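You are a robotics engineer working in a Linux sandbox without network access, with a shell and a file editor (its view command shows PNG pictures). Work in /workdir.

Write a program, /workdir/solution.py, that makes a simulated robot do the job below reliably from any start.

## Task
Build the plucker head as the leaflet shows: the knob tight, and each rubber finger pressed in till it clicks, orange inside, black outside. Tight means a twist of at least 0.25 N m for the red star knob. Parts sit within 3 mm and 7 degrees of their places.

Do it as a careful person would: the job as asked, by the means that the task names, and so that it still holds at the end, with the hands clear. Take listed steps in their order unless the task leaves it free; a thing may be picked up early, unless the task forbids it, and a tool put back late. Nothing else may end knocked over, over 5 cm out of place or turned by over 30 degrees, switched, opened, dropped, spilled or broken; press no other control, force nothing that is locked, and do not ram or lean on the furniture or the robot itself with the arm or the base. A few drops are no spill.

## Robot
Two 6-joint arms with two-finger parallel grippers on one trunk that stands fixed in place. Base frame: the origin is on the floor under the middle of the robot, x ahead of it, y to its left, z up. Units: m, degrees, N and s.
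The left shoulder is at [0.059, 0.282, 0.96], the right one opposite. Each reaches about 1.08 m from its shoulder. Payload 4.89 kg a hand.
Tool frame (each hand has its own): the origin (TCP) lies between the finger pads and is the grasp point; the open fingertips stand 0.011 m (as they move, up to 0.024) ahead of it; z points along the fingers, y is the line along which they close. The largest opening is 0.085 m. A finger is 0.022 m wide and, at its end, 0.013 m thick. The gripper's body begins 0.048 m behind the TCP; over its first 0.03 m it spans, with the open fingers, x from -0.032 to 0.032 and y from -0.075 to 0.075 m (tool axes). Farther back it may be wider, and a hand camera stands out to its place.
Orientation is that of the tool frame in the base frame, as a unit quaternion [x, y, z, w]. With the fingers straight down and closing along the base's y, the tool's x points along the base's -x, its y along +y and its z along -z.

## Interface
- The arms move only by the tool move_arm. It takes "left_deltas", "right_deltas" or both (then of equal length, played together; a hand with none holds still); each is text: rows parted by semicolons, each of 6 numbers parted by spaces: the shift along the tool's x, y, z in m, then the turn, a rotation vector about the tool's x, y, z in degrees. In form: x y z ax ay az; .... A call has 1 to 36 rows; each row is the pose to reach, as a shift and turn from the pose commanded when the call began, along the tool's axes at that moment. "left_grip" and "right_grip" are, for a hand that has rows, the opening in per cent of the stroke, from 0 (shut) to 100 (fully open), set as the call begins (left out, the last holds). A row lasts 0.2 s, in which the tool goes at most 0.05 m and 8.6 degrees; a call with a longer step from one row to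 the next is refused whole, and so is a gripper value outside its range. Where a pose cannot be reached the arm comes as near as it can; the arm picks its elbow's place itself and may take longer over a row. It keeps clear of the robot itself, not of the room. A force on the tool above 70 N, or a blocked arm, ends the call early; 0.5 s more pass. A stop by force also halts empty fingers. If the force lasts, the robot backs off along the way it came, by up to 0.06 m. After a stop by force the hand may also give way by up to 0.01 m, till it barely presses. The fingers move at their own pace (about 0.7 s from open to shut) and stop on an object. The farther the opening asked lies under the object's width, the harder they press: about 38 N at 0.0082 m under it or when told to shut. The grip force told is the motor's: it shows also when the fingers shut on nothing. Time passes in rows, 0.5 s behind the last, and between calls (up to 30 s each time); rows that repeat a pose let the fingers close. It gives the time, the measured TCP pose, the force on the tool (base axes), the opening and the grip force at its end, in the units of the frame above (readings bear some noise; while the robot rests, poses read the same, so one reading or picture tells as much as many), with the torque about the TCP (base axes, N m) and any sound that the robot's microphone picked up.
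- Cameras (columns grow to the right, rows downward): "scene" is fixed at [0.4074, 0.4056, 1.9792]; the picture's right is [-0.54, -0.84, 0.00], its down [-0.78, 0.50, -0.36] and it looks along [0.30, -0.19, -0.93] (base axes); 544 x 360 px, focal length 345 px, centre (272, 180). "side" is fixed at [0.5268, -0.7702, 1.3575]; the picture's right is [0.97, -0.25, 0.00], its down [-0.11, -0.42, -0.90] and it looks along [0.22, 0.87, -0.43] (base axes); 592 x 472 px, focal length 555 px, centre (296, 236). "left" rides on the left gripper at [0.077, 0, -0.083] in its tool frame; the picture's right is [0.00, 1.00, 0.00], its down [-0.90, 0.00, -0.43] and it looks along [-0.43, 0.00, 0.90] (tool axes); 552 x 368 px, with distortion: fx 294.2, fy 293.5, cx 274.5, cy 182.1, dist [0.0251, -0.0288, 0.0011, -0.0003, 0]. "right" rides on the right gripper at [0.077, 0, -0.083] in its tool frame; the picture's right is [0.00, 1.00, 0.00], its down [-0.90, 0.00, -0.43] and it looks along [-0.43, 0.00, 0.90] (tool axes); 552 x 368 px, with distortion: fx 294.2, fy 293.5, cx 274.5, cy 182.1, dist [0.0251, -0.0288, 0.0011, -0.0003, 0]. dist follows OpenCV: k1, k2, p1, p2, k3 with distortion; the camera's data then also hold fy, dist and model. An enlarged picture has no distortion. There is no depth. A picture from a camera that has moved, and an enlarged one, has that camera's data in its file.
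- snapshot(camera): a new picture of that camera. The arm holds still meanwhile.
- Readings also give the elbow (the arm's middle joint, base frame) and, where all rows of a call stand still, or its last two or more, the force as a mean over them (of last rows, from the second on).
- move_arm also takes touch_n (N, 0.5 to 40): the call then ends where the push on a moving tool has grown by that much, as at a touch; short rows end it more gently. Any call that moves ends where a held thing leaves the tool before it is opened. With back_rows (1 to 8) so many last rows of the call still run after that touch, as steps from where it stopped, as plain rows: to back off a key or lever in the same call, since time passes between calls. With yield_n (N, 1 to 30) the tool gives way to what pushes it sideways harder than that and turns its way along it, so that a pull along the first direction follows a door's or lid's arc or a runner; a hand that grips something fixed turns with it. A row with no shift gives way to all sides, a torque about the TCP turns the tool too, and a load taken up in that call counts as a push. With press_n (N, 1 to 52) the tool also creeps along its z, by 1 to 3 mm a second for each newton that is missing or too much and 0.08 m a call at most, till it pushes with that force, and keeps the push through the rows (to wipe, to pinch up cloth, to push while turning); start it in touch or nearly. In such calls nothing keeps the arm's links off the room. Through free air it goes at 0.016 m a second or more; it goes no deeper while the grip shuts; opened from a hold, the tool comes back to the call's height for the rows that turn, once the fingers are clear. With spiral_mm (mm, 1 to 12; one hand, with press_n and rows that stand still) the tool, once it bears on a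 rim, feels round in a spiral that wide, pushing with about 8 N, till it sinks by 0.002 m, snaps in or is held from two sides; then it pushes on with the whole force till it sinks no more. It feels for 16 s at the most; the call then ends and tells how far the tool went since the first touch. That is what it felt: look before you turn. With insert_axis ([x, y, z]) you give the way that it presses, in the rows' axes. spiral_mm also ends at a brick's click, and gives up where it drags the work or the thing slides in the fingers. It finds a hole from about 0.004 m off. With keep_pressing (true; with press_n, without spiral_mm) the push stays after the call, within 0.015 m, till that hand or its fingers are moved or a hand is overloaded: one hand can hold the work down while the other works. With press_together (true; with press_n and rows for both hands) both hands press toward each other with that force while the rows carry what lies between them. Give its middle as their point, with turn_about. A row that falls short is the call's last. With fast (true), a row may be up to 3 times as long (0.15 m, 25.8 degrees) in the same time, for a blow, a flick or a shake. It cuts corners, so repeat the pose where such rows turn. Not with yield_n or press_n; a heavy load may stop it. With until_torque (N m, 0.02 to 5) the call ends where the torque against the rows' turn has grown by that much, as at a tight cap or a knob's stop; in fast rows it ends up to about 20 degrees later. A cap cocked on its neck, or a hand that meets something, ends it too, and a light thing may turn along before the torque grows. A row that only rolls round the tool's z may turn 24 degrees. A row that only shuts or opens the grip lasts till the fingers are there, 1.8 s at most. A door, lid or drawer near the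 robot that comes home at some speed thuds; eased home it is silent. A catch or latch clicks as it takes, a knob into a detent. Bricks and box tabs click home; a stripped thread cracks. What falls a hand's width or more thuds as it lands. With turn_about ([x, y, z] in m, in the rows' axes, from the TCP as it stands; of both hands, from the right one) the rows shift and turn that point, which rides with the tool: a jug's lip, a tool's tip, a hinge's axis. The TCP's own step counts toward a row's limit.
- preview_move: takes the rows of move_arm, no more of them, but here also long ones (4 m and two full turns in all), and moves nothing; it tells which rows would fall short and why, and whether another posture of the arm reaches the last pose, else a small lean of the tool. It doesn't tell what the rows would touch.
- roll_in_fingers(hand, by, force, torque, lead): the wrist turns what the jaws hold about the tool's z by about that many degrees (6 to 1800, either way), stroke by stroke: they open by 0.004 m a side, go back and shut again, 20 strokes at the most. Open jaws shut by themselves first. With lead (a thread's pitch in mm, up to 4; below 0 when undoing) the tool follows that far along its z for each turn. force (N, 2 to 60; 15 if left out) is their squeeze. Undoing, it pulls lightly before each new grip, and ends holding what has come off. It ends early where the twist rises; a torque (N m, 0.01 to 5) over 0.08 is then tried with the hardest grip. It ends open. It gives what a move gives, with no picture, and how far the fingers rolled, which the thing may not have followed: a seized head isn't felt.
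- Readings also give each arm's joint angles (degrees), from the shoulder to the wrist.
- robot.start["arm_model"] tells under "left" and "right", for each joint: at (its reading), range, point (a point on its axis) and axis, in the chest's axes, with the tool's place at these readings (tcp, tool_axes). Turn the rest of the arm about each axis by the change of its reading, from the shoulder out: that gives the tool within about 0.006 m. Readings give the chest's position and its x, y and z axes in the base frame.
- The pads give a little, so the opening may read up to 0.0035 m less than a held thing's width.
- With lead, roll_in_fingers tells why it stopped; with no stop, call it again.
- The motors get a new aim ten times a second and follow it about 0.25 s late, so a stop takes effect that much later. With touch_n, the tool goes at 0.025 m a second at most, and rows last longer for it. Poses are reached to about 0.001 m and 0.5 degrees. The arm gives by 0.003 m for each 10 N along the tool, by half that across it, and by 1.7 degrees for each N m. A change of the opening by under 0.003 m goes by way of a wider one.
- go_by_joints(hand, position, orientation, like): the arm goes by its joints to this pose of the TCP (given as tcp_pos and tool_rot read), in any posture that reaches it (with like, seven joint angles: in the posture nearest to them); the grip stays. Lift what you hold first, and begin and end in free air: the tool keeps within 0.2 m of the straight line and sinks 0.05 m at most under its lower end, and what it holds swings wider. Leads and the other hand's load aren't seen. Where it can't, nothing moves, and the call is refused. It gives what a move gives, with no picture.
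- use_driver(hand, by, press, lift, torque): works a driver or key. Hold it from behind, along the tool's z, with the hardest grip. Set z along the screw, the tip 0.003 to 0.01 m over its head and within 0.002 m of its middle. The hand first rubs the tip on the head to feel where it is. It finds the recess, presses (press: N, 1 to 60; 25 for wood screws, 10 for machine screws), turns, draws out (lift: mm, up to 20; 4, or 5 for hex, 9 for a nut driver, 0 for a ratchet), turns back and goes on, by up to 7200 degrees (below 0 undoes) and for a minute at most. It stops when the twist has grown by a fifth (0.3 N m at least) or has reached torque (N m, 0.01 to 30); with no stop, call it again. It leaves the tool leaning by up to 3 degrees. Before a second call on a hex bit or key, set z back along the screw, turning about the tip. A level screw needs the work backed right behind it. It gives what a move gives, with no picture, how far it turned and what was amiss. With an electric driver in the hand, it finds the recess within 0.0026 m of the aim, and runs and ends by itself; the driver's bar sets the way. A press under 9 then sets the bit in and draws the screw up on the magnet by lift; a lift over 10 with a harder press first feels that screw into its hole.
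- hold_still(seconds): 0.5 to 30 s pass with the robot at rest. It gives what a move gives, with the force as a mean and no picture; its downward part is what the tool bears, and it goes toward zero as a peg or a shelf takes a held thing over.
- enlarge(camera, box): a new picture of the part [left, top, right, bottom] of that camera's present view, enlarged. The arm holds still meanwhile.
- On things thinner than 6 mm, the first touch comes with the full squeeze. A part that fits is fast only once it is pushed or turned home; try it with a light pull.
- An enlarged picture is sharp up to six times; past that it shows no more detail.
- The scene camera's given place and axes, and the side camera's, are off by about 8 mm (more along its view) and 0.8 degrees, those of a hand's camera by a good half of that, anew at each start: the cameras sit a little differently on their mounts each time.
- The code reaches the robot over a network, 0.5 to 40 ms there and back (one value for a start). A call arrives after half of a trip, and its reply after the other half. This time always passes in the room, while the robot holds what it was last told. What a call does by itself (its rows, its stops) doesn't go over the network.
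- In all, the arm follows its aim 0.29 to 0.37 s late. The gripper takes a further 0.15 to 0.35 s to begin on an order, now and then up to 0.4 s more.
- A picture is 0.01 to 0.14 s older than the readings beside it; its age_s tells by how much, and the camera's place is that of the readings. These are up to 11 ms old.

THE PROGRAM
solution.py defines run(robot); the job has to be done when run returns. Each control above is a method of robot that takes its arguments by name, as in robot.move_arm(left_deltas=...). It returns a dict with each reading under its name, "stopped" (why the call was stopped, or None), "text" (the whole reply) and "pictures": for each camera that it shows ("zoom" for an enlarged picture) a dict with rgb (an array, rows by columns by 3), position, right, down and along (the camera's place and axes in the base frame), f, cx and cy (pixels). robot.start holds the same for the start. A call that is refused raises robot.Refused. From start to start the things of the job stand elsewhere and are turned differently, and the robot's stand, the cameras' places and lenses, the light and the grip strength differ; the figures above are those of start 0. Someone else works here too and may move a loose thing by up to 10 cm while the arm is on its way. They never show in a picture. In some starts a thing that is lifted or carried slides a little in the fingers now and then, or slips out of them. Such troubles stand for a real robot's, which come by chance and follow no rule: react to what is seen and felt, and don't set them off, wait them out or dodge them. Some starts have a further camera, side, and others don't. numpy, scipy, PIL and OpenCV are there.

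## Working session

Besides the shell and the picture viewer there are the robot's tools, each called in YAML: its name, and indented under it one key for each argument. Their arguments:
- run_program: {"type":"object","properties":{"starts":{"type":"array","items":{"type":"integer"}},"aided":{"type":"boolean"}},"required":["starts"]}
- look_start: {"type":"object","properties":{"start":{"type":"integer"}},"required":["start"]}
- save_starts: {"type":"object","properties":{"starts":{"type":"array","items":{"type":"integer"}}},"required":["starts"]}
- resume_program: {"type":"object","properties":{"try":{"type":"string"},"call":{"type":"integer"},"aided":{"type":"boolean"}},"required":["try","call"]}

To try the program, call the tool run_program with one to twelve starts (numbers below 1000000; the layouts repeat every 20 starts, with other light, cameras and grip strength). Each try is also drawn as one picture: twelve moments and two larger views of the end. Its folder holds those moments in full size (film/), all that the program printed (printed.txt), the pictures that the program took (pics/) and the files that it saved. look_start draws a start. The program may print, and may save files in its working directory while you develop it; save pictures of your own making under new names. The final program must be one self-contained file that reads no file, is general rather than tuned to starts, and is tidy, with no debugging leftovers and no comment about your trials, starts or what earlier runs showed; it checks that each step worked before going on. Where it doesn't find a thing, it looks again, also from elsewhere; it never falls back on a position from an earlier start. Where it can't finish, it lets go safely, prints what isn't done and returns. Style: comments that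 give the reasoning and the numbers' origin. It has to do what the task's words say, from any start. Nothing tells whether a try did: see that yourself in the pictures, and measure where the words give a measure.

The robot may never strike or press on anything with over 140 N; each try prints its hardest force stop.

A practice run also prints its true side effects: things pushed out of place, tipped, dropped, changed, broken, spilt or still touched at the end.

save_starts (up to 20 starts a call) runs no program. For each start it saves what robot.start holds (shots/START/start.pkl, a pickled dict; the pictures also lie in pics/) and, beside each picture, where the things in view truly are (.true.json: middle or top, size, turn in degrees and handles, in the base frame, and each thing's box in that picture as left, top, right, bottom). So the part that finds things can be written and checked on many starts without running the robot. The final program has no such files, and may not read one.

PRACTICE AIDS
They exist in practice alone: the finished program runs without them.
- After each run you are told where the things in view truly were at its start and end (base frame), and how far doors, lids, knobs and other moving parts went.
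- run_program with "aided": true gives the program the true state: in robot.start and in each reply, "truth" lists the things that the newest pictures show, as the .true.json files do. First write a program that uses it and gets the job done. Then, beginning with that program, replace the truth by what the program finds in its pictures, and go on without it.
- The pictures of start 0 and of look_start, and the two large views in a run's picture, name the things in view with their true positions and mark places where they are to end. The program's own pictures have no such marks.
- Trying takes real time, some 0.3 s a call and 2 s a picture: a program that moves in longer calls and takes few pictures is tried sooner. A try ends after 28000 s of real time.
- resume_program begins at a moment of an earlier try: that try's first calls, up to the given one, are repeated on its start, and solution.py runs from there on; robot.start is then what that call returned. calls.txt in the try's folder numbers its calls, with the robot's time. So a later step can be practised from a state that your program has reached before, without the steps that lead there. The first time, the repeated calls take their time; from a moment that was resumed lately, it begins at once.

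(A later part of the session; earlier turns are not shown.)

```bash
cd /workdir; cat src/d_job.py
```

```text
# ---------------------------------------------------------------------------------------------
# The job
# ---------------------------------------------------------------------------------------------
# Per part: its width in the jaws, the height on it where the pads bear, and how far their tips go
# beyond that. The tips stay 2.5 mm or more over whatever the part rests on.
GRIPS = dict(ring=(54, 6, 3), plate=(42, 22, 5), washer=(36, 4.5, 2), knob=(43, 14, 6.5),
             orange=(19, 82, 14), black=(19, 82, 14))
GRIPS = {kind: np.array(values) * MM for kind, values in GRIPS.items()}
SHANK_WIDTH = 22 * MM
SPARE = 15 * MM                   # the jaws come down this much wider than the part
# Per part, over the hub's underside: where its hole meets the first close fit, and its seat.
STACK = dict(ring=(47 * MM, 35.5 * MM), plate=(75 * MM, 48.5 * MM), washer=(101.5 * MM, 78.5 * MM),
             knob=(101.5 * MM, 95 * MM))
KNOB_HOME = 88 * MM               # the knob's underside when it is screwed down on the washer
KNOB_TORQUE = 0.4                 # N m: well over the 0.25 that counts as tight
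STUB = 12 * MM                    # how deep a finger goes into the plate
PITCHES = np.arange(0, 46, 7.5)   # leans of the hand on an upright finger: a leaning hand reaches farther
SPINS = np.array([about_z(yaw) for yaw in np.arange(0, 360, 7.5)])
UPRIGHT = 12                      # degrees; a finger that tilts more would have toppled
CONTACT = 30                      # the cost of a pose in which the hand may brush against something
RELAY = 25                        # the cost of standing a finger down for the other arm
PULL = 12                         # N; well within what the pads hold on a flat part
TRIES = 8                         # per step
NOTHING = np.zeros((0, 4))


def holds(part, pitches):
    """Tool poses that hold the part by its top, for every pitch and every spin about its axis."""
    width, height, beyond = GRIPS[part.kind]
    R = np.array([part.R @ SPINS @ leaning(pitch) for pitch in pitches]).reshape(-1, 3, 3)
    return part.at(height) - R[..., 2] * (fingertip(width) - beyond), R


def side_holds(finger):
    """Tool poses that hold a lying finger from above, with their costs. The cheap ones are on its
    shank, and leave its top free for the other hand."""
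    level, floor = unit(np.cross(UP, finger.axis)), max(lowest(finger), TABLE)
    jaws = hand_boxes(SHANK_WIDTH + SPARE)[:2]
    poses = []
    for closing, tip_over, lean in itertools.product((level, -level), range(-30, 31, 15), range(-60, 61, 10)):
        y = turn(finger.axis * np.radians(tip_over)) @ closing      # tipped about the finger's axis
        square = unit(np.cross(y, finger.axis))
        z = turn(y * np.radians(lean)) @ square * -np.sign(square[2])       # leaning along it
        R = np.array([np.cross(y, z), y, z]).T
        for height in (13, 34, 41, 55, 69, 83):
            p = finger.at(height * MM) - z * (fingertip(SHANK_WIDTH) - 8 * MM)
            # Backed off as far as the open jaws need to clear what the finger lies on.
            short = max(0, floor + 2 * MM + hang(R, jaws) - p[2]) / max(-z[2], 0.1)
            covers_top = height > 41 or z @ finger.axis < -0.55
            cost = (tip_over / 10) ** 2 + (lean / 20) ** 2 + abs(height - 34) / 7 + RELAY * covers_top
            poses.append((p - z * short, R, cost if short < (4 + abs(lean) / 10) * MM else np.inf))
    return tuple(np.array(column) for column in zip(*poses))


def overlap(part, middle):
    """Seen from above: how far the part reaches into the plate at that place, with 8 mm to spare."""
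    balls = balls_of(part)
    return np.max(RADIUS["plate"] + 8 * MM + balls[:, 3] - np.linalg.norm((balls[:, :3] - middle)[:, :2], axis=1))


class Job:
    """What is known of the bench, and the steps of the leaflet."""

    def __init__(self, robot):
        self.robot = robot
        self.left, self.right = self.arms = Arm(robot, "left"), Arm(robot, "right")
        self.views, self.surveys = [], 0      # pictures of the last survey; none once they are out of date
        self.parts = {}                       # all but the fingers, wherever they are
        self.mounted = []
        self.fingers, self.seated = [], []    # loose ones, and those in the plate
        self.tray_rim = NOTHING
        self.footprints = np.zeros((0, 2))    # where things were seen to stand: between them there is bench
        self.misses = []                      # tool poses at which a grasp has failed

    # ---- moving about ------------------------------------------------------------------------
    @property
    def ceiling(self):
        """A height 13 mm over everything on the job's part of the bench."""
        tops = [finger.at(HEIGHT[finger.kind])[2] for finger in self.fingers + self.seated]
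        return max([TABLE + 0.11] + tops) + 13 * MM

    def headroom(self, part):
        """How far over that place the part is carried."""
        return self.ceiling + sag(part) - part.p[2]

    def park(self, arm):
        p = np.array([0.45, 0.55 * arm.sign, TABLE + 0.31])
        if np.linalg.norm(arm.p - p) > 0.03:
            arm.travel(p, leaning(0), self.ceiling)

    def other(self, arm):
        return self.right if arm is self.left else self.left

    def look_from(self, arm, target, radius, distance, *sides):
        """One picture from each side, given as (slant, bearing)."""
        self.park(self.other(arm))
        return [arm.look_from(target, radius, distance, *side, self.ceiling) for side in sides]

    def nearest_arm(self, p):
        return min((arm for arm in self.arms if arm.calibrated or arm is self.left),
                   key=lambda arm: np.linalg.norm(p - arm.base))

    # ---- finding things ----------------------------------------------------------------------
    def survey(self, arms):
        """Six wide pictures per arm, along its half of the bench; from other places each time."""
        self.views = []
        for arm in sorted(arms, key=lambda arm: abs(arm.p[1])):
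            stations = np.linspace(0.62, -0.04, 6) if arm is self.left else np.linspace(-0.5, 0.08, 6)
            if abs(arm.p[1] - stations[0]) > abs(arm.p[1] - stations[-1]):
                stations = stations[::-1]
            for k, y in enumerate(stations):
                x, slant = (0.86, 25) if (k + self.surveys) % 2 else (0.77, 38)
                target = np.array([x, y + 0.03 * (self.surveys % 3 - 1), TABLE])
                self.views += self.look_from(arm, target, None, 0.42, (slant, round(-0.5 * arm.heading(target))))
        self.surveys += 1

    def calibrate(self, arm, plate, known):
        """Fits the arm's camera mount, and the plate's pose unless it is known, to the plate's holes."""
        views = self.look_from(arm, plate.middle, 0.115, 0.26, (25, 55), (15, 0), (25, -55), (55, 0))
        before = arm.camera_error.copy()
        for seen in candidates("plate", views[1:2], plate.p[2], 2):
            if known:
                arm.camera_error[:3] += (plate.p - seen.p) @ views[1].tool
                seen = plate.copy()
            slack = (0.2, 0.2, 0.2, 0.05, 0.05, 0.1) if known else (8, 8, 8, 2, 2, 3)
            share = fit(seen, views, 8 * MM, slack, error=arm.camera_error)
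            note("calibrate", arm.side, share, seen, arm.camera_error[:3] * 1e3, np.degrees(arm.camera_error[3:]))  #DEV
            [show(view, [seen]) for view in views]  #DEV
            if share > 0.75:
                arm.calibrated = True
                return seen
            arm.camera_error[:] = before
        return None

    def make_ready(self, arm):
        """The right camera is calibrated on the plate as the left one has measured it."""
        if not arm.calibrated and not self.calibrate(arm, self.parts["plate"], known=True):
            raise Mishap(f"the {arm.side} camera could not be calibrated")

    def inspect(self, part, arm=None):
        """Refines the pose of the hub or a flat part from close by; returns the share of its outline seen."""
        arm = arm or self.nearest_arm(part.p)
        guesses = [part.copy()]
        if part.kind == "hub":
            views = self.look_from(arm, part.at(0.025), 0.11, 0.28, (45, -45), (15, 0), (45, 35))
            slack = 6, 6, 4, 0.05, 0.05, 3
        else:
            views = self.look_from(arm, part.middle, RADIUS[part.kind] + 0.02, 0.24, (45, 25), (20, -15))
            if part.kind == "knob":     # its lobes may have turned
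                guesses += [Part("knob", part.p, part.R @ about_z(yaw)) for yaw in (15, 30, 45)]
            slack = 6, 6, 6, 8, 8, 15
        shares = [fit(guess, views, 6 * MM, slack) for guess in guesses]
        best = guesses[np.argmax(shares)]
        part.share = fit(best, views, 2 * MM, slack)
        part.p, part.R = best.p, best.R
        note(np.round(shares, 2))  #DEV
        note("inspect", part, round(part.share, 2))  #DEV
        [show(view, [part]) for view in views]  #DEV
        return part.share

    def find(self, kind):
        """Finds the hub or a flat part, on the bench or fallen on the hub; surveys again if need be."""
        floors = [TABLE + height * MM for height in ((2,) if kind == "hub" else (2, 16, 36, 62, 80))]
        for attempt in range(3):
            if attempt:
                self.survey(self.arms if self.left.calibrated else [self.left])
            for floor in floors:
                for part in candidates(kind, self.views, floor, 3):
                    if not self.left.calibrated:        # the plate is sought first, for this purpose
                        part = self.calibrate(self.left, part, known=False)
                        found = part is not None
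                    else:
                        slack = (6, 6, 6, 0.05, 0.05, 3) if kind == "hub" else (6, 6, 8, 6, 6, 15)
                        rough = fit(part, self.views, 6 * MM, slack)
                        note("rough", part, round(rough, 2))  #DEV
                        found = rough > 0.5 - 0.1 * attempt and self.inspect(part) > (0.55 if kind == "hub" else 0.65)
                    if found:
                        return part
        raise Mishap(f"the {kind} is nowhere to be seen")

    def find_tray_rim(self):
        """The green tray's rim stands 9 mm over the bench, in the way of jaws that take a flat part."""
        sums = sum(view.flatten(np.dstack([view.clear * view.likeness("tray"), view.clear]), GRID, TABLE + 7 * MM)
                   for view in self.views)
        green = cv2.morphologyEx(np.uint8(sums[..., 0] > 0.5 * sums[..., 1] + 0.2), cv2.MORPH_OPEN, np.ones((3, 3)))
        outlines = cv2.findContours(green, cv2.RETR_EXTERNAL, cv2.CHAIN_APPROX_NONE)[0]
        if outlines:
            middle, size, angle = cv2.minAreaRect(max(outlines, key=cv2.contourArea))
            rim = rectangle(0.0, np.array(size) * GRID.cell / 2 - 3 * MM, 0)[:, :3] @ about_z(90 - angle).T
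            self.tray_rim = np.c_[GRID.point(*middle[::-1], TABLE + 4.5 * MM) + rim, np.full(len(rim), 4.5 * MM)]
            note("tray", GRID.point(*middle[::-1], 0) * 1e3, np.array(size) * 2.5, angle)  #DEV

    def find_rack(self):
        """The fingers' rack matters only as a thing to keep clear of."""
        for rack in candidates("rack", self.views, TABLE, 2):
            share = fit(rack, self.views, 6 * MM, (6, 6, 2, 0.05, 0.05, 3))
            note("rack", rack, round(share, 2))  #DEV
            if share > 0.6:
                self.parts["rack"] = rack
                return

    def find_loose_fingers(self):
        """Lists the fingers of the last survey. Shadows and the leaflet's drawings pass for one now
        and then, but with less of their outline; so those, and any that lie, get a closer look."""
        known = [self.parts["hub"]] + self.seated
        found = find_fingers(self.views, known)
        note("fingers", *["\n      %s %.2f" % (f, f.share) for f in found])  #DEV
        if "knob" not in self.mounted:          # so far they are only things to keep clear of
            self.fingers = [finger for finger in found if finger.share > 0.6]
            return
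        self.fingers = [finger for finger in found if finger.share > 0.7 and finger.tilt < UPRIGHT]
        for guess in [finger for finger in found if finger not in self.fingers]:
            listed = [finger for finger in self.fingers + self.seated if finger.kind == guess.kind]
            if len(listed) < len(HOLES[guess.kind][1]) \
                    and all(np.linalg.norm(finger.middle - guess.middle) > 0.015 for finger in listed):
                views = self.look_from(self.nearest_arm(guess.p), guess.middle, 0.11, 0.32,
                                       (35, -45), (15, 0), (50, 0), (35, 45))
                more = find_fingers(views, known + self.fingers)
                note("closer", guess, *["\n      %s %.2f" % (f, f.share) for f in more])  #DEV
                [show(view, more) for view in views]  #DEV
                self.fingers += [finger for finger in more if finger.share > 0.6]
        [show(view, self.fingers) for view in self.views]  #DEV

    def take_stock(self):
        """Finds whatever is still loose, unless the last survey still holds."""
        if self.views:
            return
        self.survey([arm for arm in self.arms if arm.calibrated or arm is self.left])
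        for kind in ("plate", "hub", "ring", "washer", "knob"):
            if kind not in self.mounted:
                self.parts[kind] = self.find(kind)
        self.mounted = self.mounted or ["hub"]          # the leaflet's step 1: it is bolted down already
        self.find_tray_rim()
        self.find_rack()
        self.find_loose_fingers()
        things = [self.parts[kind] for kind in ("hub", "rack") if kind in self.parts]
        feet = [finger.p[None] for finger in self.fingers if finger.share > 0.75 and finger.tilt < UPRIGHT]
        self.footprints = np.vstack([self.footprints] + [
            points[:, :2] for points in [self.tray_rim, *map(balls_of, things), *feet]])

    # ---- choosing how to hold ----------------------------------------------------------------
    def obstacles(self, without=(), more=()):
        things = list(self.parts.values()) + self.fingers + self.seated + list(more)
        if "plate" in self.mounted:     # the hand comes from above, so it cannot get under the plate
            things += [Part("plate", self.parts["plate"].p - depth * UP) for depth in (15 * MM, 30 * MM)]
        return np.vstack([self.tray_rim] + [balls_of(thing) for thing in things if thing not in without])

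    def costs(self, arm, p, R, width, balls, rise):
        """For tool poses: a cost for reach, there and that much higher, and for nearness to things."""
        cost = np.maximum(arm.strain(p, R), arm.strain(p + rise * UP, R))
        boxes = hand_boxes(width + SPARE)
        cost[p[:, 2] - hang(R, boxes[6:]) < TABLE + 0.028] = np.inf                 # the rack is 18 mm high
        cost += (np.maximum(TABLE + 2 * MM - p[:, 2] + hang(R, boxes[:2]), 0) / MM) ** 2
< truncated lines 254-515 >
...n_at is None:
            self.stand(arm, arm)
            return
        if arm.held is not None:
            p, R = arm.taken_at
            arm.travel(p + 0.03 * UP, R, self.ceiling)
            arm.move((p, R), touch=4)
        self.release(arm)

    # ---- steps 2 to 5: the stack on the hub --------------------------------------------------
    def seat_of(self, kind):
        hub = self.parts["hub"]
        return Part(kind, hub.at(STACK[kind][1]), hub.R)

    def is_seated(self, part):
        off = part.p - self.seat_of(part.kind).p
        low = KNOB_HOME - STACK["knob"][1] if part.kind == "knob" else 0
        return np.hypot(*off[:2]) < 3 * MM and low - 2.5 * MM < off[2] < 2.5 * MM and part.tilt < 6

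    def clear_way(self):
        """Sets aside the fingers that the plate would come down on or cover."""
        for finger in list(self.fingers):
            if overlap(finger, self.parts["hub"].p) > 2 * MM:
                self.set_aside(finger)

    def mount(self, kind):
        self.take_stock()
        part, goal = self.parts[kind], self.seat_of(kind)
        if not self.is_seated(part):
            if kind == "plate":
                self.clear_way()
            self.make_room(part, lambda balls: self.top_costs(self.nearest_arm(part.p), part, balls)[2].min())
            options = [(self.top_grasp(arm, part, pitch)[0] + self.top_costs(arm, goal, NOTHING)[2][pitch].min()
                        + 10 * (not arm.calibrated), arm, pitch) for arm in self.arms for pitch in (0, 1)]
            _, arm, pitch = min(options, key=lambda option: option[0])
            self.make_ready(arm)
            self.pick(arm, part, self.top_grasp(arm, part, pitch))
            spin = self.carry(arm, goal)
            for radius in (3, 5):
                self.hover(arm, goal, STACK[kind][0] - STACK[kind][1] + 4 * MM, spin)
                if self.lower(arm, goal) > 1.5 * MM:
                    arm.feel_in(10, radius)
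                note("fed", arm.load(), (arm.load().p - goal.p) * 1e3)  #DEV
                # If it sits deep in the jaws, their tips land first, and it slides down the last bit.
                if min(arm.load().p[2], arm.p[2] - hang(arm.R, hand_boxes(arm.opening)[:2])) < goal.p[2] + 3.5 * MM:
                    break
                arm.move((arm.p + 4 * MM * UP, arm.R))
                arm.measure_load()
            else:
                raise Mishap(f"the {kind} does not go onto the hub")
            part = Part(kind, goal.p, arm.load().R)
            self.release(arm)
            if self.inspect(part, arm) < 0.6 or not self.is_seated(part):
                raise Mishap(f"the {kind} is not on its seat")
        self.parts[kind] = part
        if kind == "knob":
            self.tighten(part)
            self.inspect(self.parts["plate"], self.left)        # its holes' final places
            self.views = []             # the fingers have yet to be surveyed with both cameras
        self.mounted.append(kind)

    def tighten(self, knob):
        """Screws the knob down till the wrist feels the torque, and sees that it has come home."""
        p, R = holds(Part("knob", knob.p), [0])
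        arm = min(self.arms, key=lambda arm: arm.strain(p, R).min() + 10 * (not arm.calibrated))
        best = arm.strain(p, R).argmin()
        self.park(self.other(arm))
        arm.travel(p[best] + 0.02 * UP, R[best], self.ceiling, GRIPS["knob"][0] + SPARE)
        arm.settle(p[best], R[best], touch=8)
        # Six turns bring it down; one call makes about three.
        tight = any("torque asked for" in arm.roll(1800, KNOB_TORQUE) for _ in range(6))
        self.release(arm)
        knob.p[2] = self.parts["hub"].p[2] + KNOB_HOME
        if not tight or self.inspect(knob, arm) < 0.6 or knob.p[2] > self.parts["hub"].p[2] + KNOB_HOME + 2.5 * MM:
            raise Mishap("the knob is not down and tight")

    # ---- steps 6 and 7: the fingers ----------------------------------------------------------
    def free_holes(self, colour):
        plate = self.parts["plate"]
        holes = [Part(colour, plate.at(HEIGHT["plate"] - STUB) + plate.R @ middle) for middle in hole_middles(colour)]
        return [hole for hole in holes if all(np.linalg.norm(hole.p - finger.p) > 0.01 for finger in self.seated)]

    def meeting(self, giver, taker, pitch):
        """The cheapest way for the two hands to meet at the giver's finger: the cost, the giver's tool
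        pose, and the taker's in the finger's frame."""
        spots = {(self.parts["hub"].p[0] - 0.08, -0.05): 0, (0.66, 0.0): 3}     # over the bench if both reach there
        options = []
        for spot, height, rise, bearing in itertools.product(spots, (0.09, 0.16), (35, 50, 65, 80), (60, 90, 120)):
            axis = np.cos(np.radians(rise)) * bearings(bearing * taker.sign) + np.sin(np.radians(rise)) * UP
            finger = Part(giver.held.kind, np.r_[spot, self.ceiling + height] - 0.045 * axis, swing(UP, axis))
            R = finger.R @ SPINS @ giver.held.R.T
            p = finger.p - R @ giver.held.p
            # The giver comes from its own side, which keeps the wrists apart. To point back at the
            # robot, it would have to pass through its full stretch.
            giving = giver.strain(p, R) + 20 * np.maximum(0.3 + R[:, 1, 2] * giver.sign, 0)
            giving[(R[:, 0, 2] < 0) | (p[:, 2] - giver.hang(p, R) < self.ceiling)] = np.inf
            k = giving.argmin()
            q, Q = holds(finger, [pitch])
            gap = taker.clearance(q, Q, GRIPS[finger.kind][0] + SPARE, giver.balls(p[k], R[k], SHANK_WIDTH))
            taking = np.maximum(taker.strain(q, Q), taker.strain(q + 0.06 * axis, Q)) \
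                + (np.maximum(25 * MM - gap, 0) / (4 * MM)) ** 2
            j = taking.argmin()
            hold = R[k] @ giver.held.R
            options.append((giving[k] + taking[j] + spots[spot] + 20 * (height - 0.09),
                            (p[k], R[k]), ((q[j] - finger.p) @ hold, hold.T @ Q[j])))
        return min(options, key=lambda option: option[0])

    def hand_over(self, giver, taker, pitch):
        """Passes a finger that is held by its shank to the other hand, which takes it by its top."""
        cost, pose, (hold_p, hold_R) = self.meeting(giver, taker, pitch)
        note("handover cost", round(cost, 1), pose[0], pose[1][:, 2], pose[1] @ giver.held.axis)  #DEV
        if cost > CONTACT:
            giver.taken_at = self.open_place(giver)
            raise Mishap("the second hand has no room at the finger, which is laid down for a better hold")
        giver.travel(*pose, self.ceiling)
        giver.measure_load(self.fingers + self.seated)
        finger = giver.load()
        p, R, width = finger.p + finger.R @ hold_p, finger.R @ hold_R, GRIPS[finger.kind][0]
        try:
            taker.travel(p + 0.06 * finger.axis, R, self.ceiling, width + SPARE)
            taker.settle(p + 0.04 * finger.axis, R)
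            show(taker.look(finger.middle, 0.07), [finger])  #DEV
            taker.settle(p, R, touch=6)
            taker.set_jaws(0)
            if abs(taker.opening - width) > 4 * MM:
                raise Mishap("the second hand missed the finger")
        except Mishap:
            taker.set_jaws(width + SPARE)
            taker.move((taker.p + 0.06 * finger.axis, taker.R))
            self.park(taker)
            raise
        taker.take(finger)
        taker.taken_at = None
        giver.set_jaws(SHANK_WIDTH + 20 * MM)
        giver.settle(giver.p - 0.08 * giver.R[:, 2], giver.R)
        self.park(giver)
        taker.measure_load(self.fingers + self.seated)

    def fetch(self, arm, finger, pitch):
        """Gets the finger into the arm's hand, held by its top with the pitch of that number."""
        if finger.tilt < UPRIGHT:
            self.pick(arm, finger, self.top_grasp(arm, finger, pitch))
            arm.taken_at = None
        else:
            giver = self.other(arm)
            self.pick(giver, finger, self.side_grasp(giver, finger, self.obstacles([finger])))
            self.hand_over(giver, arm, PITCHES[pitch])

    def fetch_costs(self, finger, balls):
        """By arm and pitch: the cost of fetching the finger from among the balls."""
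        if finger.tilt < UPRIGHT:
            return np.array([self.top_costs(arm, finger, balls)[2].min(1) for arm in self.arms])
        return np.array([self.side_grasp(self.other(arm), finger, balls)[0] + (PITCHES / 20) ** 2
                         for arm in self.arms])

    def set_aside(self, finger):
        """Stands the finger on a free place."""
        cost = self.fetch_costs(finger, self.obstacles([finger])) + [[0], [10 * (not self.right.calibrated)]]
        side, pitch = np.unravel_index(cost.argmin(), cost.shape)
        arm = self.arms[side]
        self.make_ready(arm if finger.tilt < UPRIGHT else self.right)
        note("ASIDE", finger, arm.side, PITCHES[pitch], cost.min())  #DEV
        self.fetch(arm, finger, pitch)
        self.stand(arm, arm)

    def make_room(self, part, cost_among):
        """Sets aside a finger that leaves the hand no room at the part; returns whether there was one."""
        def cost_without(*fingers):
            return cost_among(self.obstacles([part, *fingers]))

        away = {finger: np.linalg.norm(finger.middle - part.middle) for finger in self.fingers if finger is not part}
        near = [finger for finger in away if away[finger] < 0.15]
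        if not near or not cost_without() > cost_without(*near) + CONTACT / 2:
            return False
        self.set_aside(min(near, key=lambda finger: cost_without(finger) + 20 * away[finger]))
        return True

    def choose(self, colour):
        """The next finger of that colour, its hole, the arm that inserts it, that hand's pitch, and the
        other hand's pitch if that has to bring the finger within reach first.

        Fingers are shared out over the holes at the least total cost, rated as if all other holes
        were full. The pair that would then be hardest goes first, while there is still room; a
        finger that is hemmed in by loose ones waits till they are gone, and one that has fallen on
        the plate goes before all."""
        holes = self.free_holes(colour)
        fingers = [finger for finger in self.fingers if finger.kind == colour]
        placing = np.array([[self.top_costs(arm, hole, self.obstacles([hole], holes))[2].min(1) for arm in self.arms]
                            for hole in holes])

        def totals(direct):             # by finger, hole, arm and pitch
            relayed = direct[:, ::-1].min(2, keepdims=True) + RELAY
            return np.minimum(np.minimum(direct, relayed)[:, None] + placing, 500)

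        alone = totals(np.array([self.fetch_costs(finger, self.obstacles(self.fingers, holes)) for finger in fingers]))
        direct = np.array([self.fetch_costs(finger, self.obstacles([finger], holes)) for finger in fingers])
        now = totals(direct)
        urgency = np.where(now.min((2, 3)) < 500, 3 * alone.min((2, 3)) - 2 * now.min((2, 3)), -np.inf)
        urgency += [[1000 * (lowest(finger) > TABLE + 0.04)] for finger in fingers]
        pairs = list(zip(*optimize.linear_sum_assignment(alone.min((2, 3)))))
        note("pairs", [(int(f), int(h), round(float(alone[f, h].min()), 1), round(float(now[f, h].min()), 1)) for f, h in pairs])  #DEV
        f, h = max(pairs, key=urgency.__getitem__)
        arm, pitch = np.unravel_index(now[f, h].argmin(), now[f, h].shape)
        first_pitch = direct[f, 1 - arm].argmin() if direct[f, 1 - arm].min() + RELAY < direct[f, arm, pitch] else None
        return fingers[f], holes[h], self.arms[arm], pitch, first_pitch

    def insert(self, arm, hole):
        """Presses the held finger in till it clicks; each new try feels wider and presses harder."""
        for newtons, radius in ((20, 3), (26, 5), (32, 7)):
            self.hover(arm, hole, STUB + 6 * MM, self.carry(arm, hole))
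            arm.feel_in(newtons, radius)
            note("fed", arm.load(), (arm.load().p - hole.p) * 1e3, arm.heard("snap", "click"))  #DEV
            if arm.heard("snap", "click") or arm.resists_pull():
                self.seated.append(hole)
                self.release(arm)
                return
        raise Mishap(f"the {hole.kind} finger does not click in")

    def fit_finger(self, colour):
        self.make_ready(self.right)
        for _ in range(4):
            self.take_stock()
            if not any(finger.kind == colour for finger in self.fingers):
                raise Mishap(f"no {colour} finger is to be seen")
            finger, hole, arm, pitch, first_pitch = self.choose(colour)
            if not self.make_room(finger, lambda balls: self.fetch_costs(finger, balls).min()):
                break
        else:
            raise Mishap(f"there is no room at the {colour} finger")
        note("CHOICE", finger, "->", hole, arm.side, PITCHES[pitch], first_pitch)  #DEV
        if first_pitch is not None:
            self.fetch(self.other(arm), finger, first_pitch)
            finger = self.stand(self.other(arm), arm)
        self.fetch(arm, finger, pitch)
        self.insert(arm, hole)

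    # ---- the whole ---------------------------------------------------------------------------
    def retry(self, step, *arguments):
        """Does the step. After a mishap the hands are freed, and it begins anew with a fresh survey."""
        for attempt in range(TRIES):
            try:
                if attempt:
                    self.views = []
                    for arm in self.arms:
                        self.let_go(arm)
                return step(*arguments)
            except Mishap as mishap:
                print(mishap)
                note("MISHAP", mishap)  #DEV
        raise Mishap(f"Giving up after {TRIES} tries")

    def build(self):
        for kind in STACK:
            self.retry(self.mount, kind)
        for colour in FINGERS:
            while self.free_holes(colour):
                self.retry(self.fit_finger, colour)

    def left_to_do(self):
        steps = [kind for kind in STACK if kind not in self.mounted]
        for colour in FINGERS:
            count = len(HOLES[colour][1]) - sum(finger.kind == colour for finger in self.seated)
            steps += [f"{count} {colour} finger(s)"] * (count > 0)
        return steps

    def withdraw(self):
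        """Ends with both hands empty and away from the bench."""
        for arm in sorted(self.arms, key=lambda arm: arm.held is None):
            for step in (self.let_go, self.park):
                try:
                    step(arm)
                except Mishap as mishap:
                    print(mishap)


def run(robot):
    job = Job(robot)
    DEV["job"] = job  #DEV
    try:
        job.build()
        print("The plucker head is built.")
    except Mishap as mishap:
        print(f"{mishap}. Not done: {', '.join(job.left_to_do())}")
    finally:  #DEV
        finish()  #DEV
    job.withdraw()
```

```bash
cd /workdir; sed -n 250,520p src/d_job.py
```

```text
        cost = np.maximum(arm.strain(p, R), arm.strain(p + rise * UP, R))
        boxes = hand_boxes(width + SPARE)
        cost[p[:, 2] - hang(R, boxes[6:]) < TABLE + 0.028] = np.inf                 # the rack is 18 mm high
        cost += (np.maximum(TABLE + 2 * MM - p[:, 2] + hang(R, boxes[:2]), 0) / MM) ** 2
        for missed_p, missed_R in self.misses:
            cost += 8 * (np.linalg.norm(p - missed_p, axis=1) < 0.02) * (np.abs(R[..., 1] @ missed_R[:, 1]) > 0.94)
        good = np.isfinite(cost)
        if good.any():
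            gap = arm.clearance(p[good], R[good], width + SPARE, balls)
            cost[good] += (np.maximum(10 * MM - gap, 0) / (3 * MM)) ** 2 + CONTACT * (gap < 1.5 * MM)
        return cost

    def top_costs(self, arm, part, balls):
        """The poses that hold the part by its top, and their costs, by pitch and spin."""
        pitches = PITCHES if part.kind in FINGERS else PITCHES[:2]
        p, R = holds(part, pitches)
        cost = self.costs(arm, p, R, GRIPS[part.kind][0], balls, self.headroom(part))
        cost = cost.reshape(len(pitches), -1) + (pitches[:, None] / (20 if part.kind in FINGERS else 3)) ** 2 / 2
        return p.reshape(*cost.shape, 3), R.reshape(*cost.shape, 3, 3), cost

    def top_grasp(self, arm, part, pitch):
        p, R, cost = self.top_costs(arm, part, self.obstacles([part]))
        best = pitch, cost[pitch].argmin()
        return cost[best], p[best], R[best]

    def side_grasp(self, arm, finger, balls):
        p, R, cost = side_holds(finger)
        cost = cost + self.costs(arm, p, R, SHANK_WIDTH, balls, self.headroom(finger))
        return cost.min(), p[cost.argmin()], R[cost.argmin()]

    def deliveries(self, arm, goal):
        """The tool poses that put the held part at the goal, one for each spin that the goal allows."""
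        if goal.kind == "plate":        # the square drive leaves four ways
            R = goal.R @ SPINS[::len(SPINS) // 4] @ arm.held.R.T
        else:
            x = unit(np.cross([0, 1, 0], arm.held.axis))
            R = SPINS @ np.array([-x, np.cross(arm.held.axis, -x), arm.held.axis])
        return goal.p - R @ arm.held.p, R

    def delivery_costs(self, arm, goal):
        # The stack lies under the jaws' tips by the way that its parts are held.
        balls = np.vstack([NOTHING, *map(balls_of, self.fingers)]) if goal.kind in STACK else self.obstacles()
        return self.costs(arm, *self.deliveries(arm, goal), GRIPS[goal.kind][0], balls, self.headroom(goal))

    # ---- picking up and setting down ---------------------------------------------------------
    def pick(self, arm, part, grasp):
        """Takes the part with the grasp (cost, position, axes), after a last look from just over it."""
        cost, p, R = grasp
        if not np.isfinite(cost):
            raise Mishap(f"the {part.kind} part is out of reach")
        self.park(self.other(arm))
        standing = part.kind in FINGERS and part.tilt < UPRIGHT
        lying = part.kind in FINGERS and not standing
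        width = SHANK_WIDTH if lying else GRIPS[part.kind][0]
        above = max(part.at(HEIGHT[part.kind])[2], part.middle[2] + 0.03) + 12 * MM
        arm.travel(np.r_[p[:2], above + hang(R, hand_boxes(width + SPARE)[:2])], R, self.ceiling, width + SPARE)
        view, before = arm.look(part.middle, RADIUS.get(part.kind, 45 * MM) + 15 * MM), part.copy()
        share = fit(part, [view], 5 * MM, (4, 4, 1, 0.5, 0.5, 0.5) if standing else (3, 3, 1, 2, 2, 3))
        note("last look", arm.side, part, round(share, 2), (part.middle - before.middle) * 1e3, "cost", round(cost, 1))  #DEV
        show(view, [part])  #DEV
        if share < 0.5:
            raise Mishap(f"the {part.kind} part is not where it was seen")
        spin = part.R @ before.R.T
        p, R = part.p + spin @ (p - before.p), spin @ R
        self.misses.append((p, R))      # till the grasp has proved itself
        arm.settle(np.r_[p[:2], arm.p[2]], R)
        if arm.move((p, R), touch=6) and arm.p[2] > p[2] + 3.5 * MM:
            raise Mishap(f"the jaws met something beside the {part.kind} part")
        arm.set_jaws(0)
        # The pads give by up to 3.5 mm. A lying finger is 16 to 26.5 mm wide, as the place may be.
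        if not (-9 if lying else -4) * MM < arm.opening - width < (5.5 if lying else 1.5) * MM:
            raise Mishap(f"the jaws did not close on the {part.kind} part alone")
        arm.take(part)
        arm.held.p[1] -= arm.held.at(-arm.held.p @ arm.held.axis)[1]        # the jaws have centred it
        arm.taken_at = arm.p, arm.R
        self.parts.pop(part.kind, None)
        self.fingers = [finger for finger in self.fingers if finger is not part]
        self.lift(arm, part)
        self.misses.pop()

    def lift(self, arm, part):
        """Lifts the part that the jaws have just closed on, and it alone, to the ceiling."""
        (p, R), width = arm.taken_at, arm.opening
        # 18 mm up frees a finger from the rack. Half a tray weighs over 3 N, and shows at once.
        lifted = p + (18 if part.kind in FINGERS else 6) * MM * UP
        arm.move((lifted, R), (lifted, R), step=10 * MM)
        note("lifted", arm.force)  #DEV
        if part.kind in FINGERS and arm.opening < width - 1 * MM:       # it tapers by that much in 9 mm
            arm.move((p, R), step=4 * MM, touch=3)
            arm.held = None
            raise Mishap(f"the {part.kind} finger slides in the jaws")
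        if arm.bears_more():
            arm.move((p, R), step=10 * MM)
            if part.kind in FINGERS or not self.pull_off_tray(arm):
                arm.held = None
                raise Mishap(f"something came up with the {part.kind} part")
        if "plate" in self.mounted and part.p[2] < self.parts["plate"].p[2] - 0.02:
            middle = self.parts["plate"].p
            under = overlap(part, middle)
            if under > 0:               # out from under the plate's rim first
                arm.move((lifted + unit((part.middle - middle) * [1, 1, 0]) * under, R), step=10 * MM)
        if part.kind in ("ring", "washer", "knob") and len(self.tray_rim):
            self.draw_inward(arm)
        arm.rise(self.ceiling)
        arm.measure_load(self.fingers + self.seated)

    def draw_inward(self, arm):
        """Takes a small part low over the bench towards the tray's middle, as far as the way is free:
        it lay near the bench's edge, and one that falls there from higher up can roll off."""
        balls, load = self.obstacles(), balls_of(arm.load())
        start = 14 * MM * UP            # which brings it 11 mm over the tray's rim
        way = (self.tray_rim[:, :3].mean(0) - arm.load().p) * [1, 1, 0]
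        shifts = start + np.arange(0, min(np.linalg.norm(way), 0.15) + 1 * MM, 5 * MM)[:, None] * unit(way)
        p, R = arm.p + shifts, np.tile(arm.R, (len(shifts), 1, 1))
        gap = np.minimum(arm.clearance(p, R, arm.opening, balls),
                         (gaps(load[:, :3] + shifts[:, None], balls) - load[:, 3]).min(1))
        free = np.cumprod((gap > 6 * MM) & (arm.strain(p + self.headroom(arm.load()) * UP, R) < 5)).sum()
        note("inward", free, len(p), gap[:3] * 1e3)  #DEV
        if free > 1:
            arm.move((p[0], arm.R), (p[free - 1], arm.R), step=20 * MM)

    def tray_hold(self, arm):
        """A tool pose for the other hand, with its shut jaws on the tray as near to the arm's hand as
        there is room; None if there is none."""
        helper, middle = self.other(arm), self.tray_rim[:, :3].mean(0)
        spots = [middle + (arm.p - middle) * [share, share, 0] + [0, aside * helper.sign, 0]
                 for share in (0, 0.25, 0.5, 0.75) for aside in (0, 0.03, 0.06, 0.09)]
        axes = [about_z(helper.heading(middle) + bearing) @ leaning(pitch) @ about_z(roll)
                for bearing in (0, 15, 30, 60) for pitch in (20, 30) for roll in range(0, 360, 30)]
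        spots, R = (np.array(column) for column in zip(*itertools.product(spots, axes)))
        p = spots + (hang(R, hand_boxes(0)[:2]) + 3 * MM)[:, None] * UP
        hand = arm.balls(arm.p, arm.R, arm.opening)
        # It sinks as it presses, so things count as higher; it comes down past the other hand, so that counts as lower.
        balls = np.vstack([self.obstacles() + [0, 0, 8 * MM, 0]]
                          + [hand + [0, 0, -lower, 8 * MM] for lower in (0, 0.04, 0.08, 0.12)])
        cost = self.costs(helper, p, R, -SPARE, balls, self.ceiling - TABLE)
        best = (cost + 100 * np.linalg.norm(spots - arm.p, axis=1)).argmin()
        note("hold tray", cost[best], spots[best] * 1e3, R[best][:, 2], R[best][:, 0])  #DEV
        return (p[best], R[best]) if cost[best] < CONTACT else None

    def pull_off_tray(self, arm):
        """Pulls up a part that is jammed on the tray's rim, while the other hand holds the tray down.
        Returns whether it came free."""
        helper, part, (grasp_p, grasp_R) = self.other(arm), arm.load(), arm.taken_at
        hold = gaps(part.p, self.tray_rim) < 0.04 and self.tray_hold(arm)
        if not hold:
            return False
        p, R = hold
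        # It comes in level along its own heading, which keeps it off the other hand's wrist.
        above = np.r_[p[:2], self.ceiling + helper.hang(p, R)]
        aside = above + 0.12 * unit((helper.base - p) * [1, 1, 0])
        helper.travel(aside, R, self.ceiling, 0)
        helper.move((above, R), (p + 0.02 * UP, R))
        helper.move((p - 6 * MM * UP, R), step=4 * MM, touch=4)
        helper.press(35)
        try:
            # It creeps out under a steady pull; a hard one strips the pads off. They creep too, so
            # they take it anew now and then, by its whole height.
            for count in range(60):
                if count % 8 == 0 and arm.bears_more():
                    arm.set_jaws(arm.opening + 8 * MM)
                    arm.settle(grasp_p - 3 * MM * UP, grasp_R)
                    arm.set_jaws(0)
                    arm.take(part)
                    arm.pull(PULL, 1)
                arm.pull(PULL, 15 if arm.bears_more() else 1)
                if arm.p[2] > grasp_p[2] + 12 * MM:
                    break
            if not arm.bears_more():
                return True
            arm.settle(grasp_p, grasp_R)
            return False
        finally:
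            helper.settle(above, R)
            helper.move((aside, R))
            self.park(helper)

    def hover(self, arm, goal, height, spin):
        """Brings the held part to that height over its goal, allowing for how it now sits in the jaws."""
        p, R = self.deliveries(arm, goal)
        arm.settle(p[spin] + height * UP, R[spin], touch=8)

    def carry(self, arm, goal):
        """Carries the held part to the ceiling over its goal and measures it there; returns the spin."""
        cost = self.delivery_costs(arm, goal)
        spin = cost.argmin()
        note("delivery", arm.side, goal, "cost", round(cost[spin], 1), "spin", spin)  #DEV
        if not np.isfinite(cost[spin]):
            raise Mishap(f"the {arm.side} arm cannot reach the place of the {goal.kind} part")
        p, R = self.deliveries(arm, goal)
        arm.travel(p[spin] + self.headroom(goal) * UP, R[spin], self.ceiling)
        arm.measure_load(self.fingers + self.seated)
        self.hover(arm, goal, self.ceiling - goal.p[2] - 5 * MM, spin)
        return spin

    def lower(self, arm, goal):
        """Lowers the held part till it touches; returns how far over the goal it then is."""
        arm.move((arm.p + (goal.p[2] - 2 * MM - arm.load().p[2]) * UP, arm.R), step=4 * MM, touch=3)
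        return arm.load().p[2] - goal.p[2]

    def release(self, arm):
        arm.set_jaws(arm.opening + 12 * MM)
        arm.rise(self.ceiling)

    def free_places(self, half=np.zeros(3)):
        """Points with room for a finger, which stands there or else lies from -half to half, and their
        costs; best first, which is near the hub and far from the bench's edge."""
        hub, balls = self.parts["hub"].p, self.obstacles()
        # The leaflet stands behind the hub.
        steps = itertools.product(np.arange(-0.3, 0.07 - abs(half[0]), 0.02), np.arange(-0.7, 0.45, 0.02), [0])
        places = np.r_[hub[:2], TABLE] + list(steps)
        if half.any() and "rack" in self.parts:         # it may lie on the rack, whose holes keep it from standing
            rack, steps = self.parts["rack"], itertools.product((-0.03, 0, 0.03), (-0.06, -0.03, 0, 0.03, 0.06), [0])
            places = np.vstack([places, rack.at(HEIGHT["rack"]) + list(steps) @ rack.R.T])
        borders = spatial.ConvexHull(self.footprints).equations
        cost = np.zeros(len(places))
        for points in places - half, places, places + half:
            inside = -(points[:, :2] @ borders[:, :2].T + borders[:, 2]).max(1)
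            gap = gaps(points + 27 * MM * UP, balls)
            away = np.linalg.norm((points - hub)[:, :2], axis=1)
            free = (inside > 0) & (gap > 25 * MM) & (away > RADIUS["plate"] + 0.04)
            cost = np.maximum(cost, np.where(free, 10 * away + 60 * np.maximum(0.1 - inside, 0), np.inf))
        best = np.argsort(cost)[:np.isfinite(cost).sum()]
        return places[best], cost[best]

    def stand(self, arm, next_arm):
        """Stands the held finger on a free place, where next_arm can take it."""
        balls, options = self.obstacles(), []
        for place, cost in zip(*self.free_places()):
            if len(options) > 2 and cost > options[2][0]:       # no later place can be among the best three
                break
            spot = Part(arm.held.kind, place)
            cost += self.delivery_costs(arm, spot).min()
            if np.isfinite(cost):
                options.append((cost + min(self.top_costs(next_arm, spot, balls)[2].min(), 500), spot))
                options.sort(key=lambda option: option[0])
        if not options:
            raise Mishap("there is no free place for the finger")
        # If it touches too early at every place, it hangs askew, and is let go where it touches.
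        for _, spot in options[:3]:
            self.carry(arm, spot)
            if self.lower(arm, spot) < 8 * MM:          # the tray's floor is 4 mm thick
                break
        self.fingers.append(Part(arm.held.kind, arm.load().p))
        self.release(arm)
        return self.fingers[-1]

    def open_place(self, arm):
        """A tool pose that lays the held finger in the open, or else back where it was."""
        p, R = arm.taken_at
        finger = Part(arm.held.kind, p + R @ arm.held.p, R @ arm.held.R)
        offset = p - np.r_[finger.middle[:2], lowest(finger) + 3 * MM]
        options, balls = [(500, p, R)], self.obstacles()
        for spin in SPINS[::4]:
            places, cost = self.free_places(spin @ finger.axis * [0.04, 0.04, 0])
            goals = places + spin @ offset
            cost += self.costs(arm, goals, np.tile(spin @ R, (len(goals), 1, 1)), SHANK_WIDTH, balls,
                               self.headroom(finger))
            for k in np.argsort(cost)[:min(2, np.isfinite(cost).sum())]:
                laid = Part(finger.kind, goals[k] + spin @ (finger.p - p) + 3 * MM * UP, spin @ finger.R)
                options.append((cost[k] + self.fetch_costs(laid, balls).min(), goals[k], spin @ R))
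        return min(options, key=lambda option: option[0])[1:]

    def let_go(self, arm):
        """Frees the hand: a finger that is held by its top is stood up, anything else is put back."""
        if arm.held is not None and arm.taken_at is None:
            self.stand(arm, arm)
            return
        if arm.held is not None:
            p, R = arm.taken_at
            arm.travel(p + 0.03 * UP, R, self.ceiling)
```

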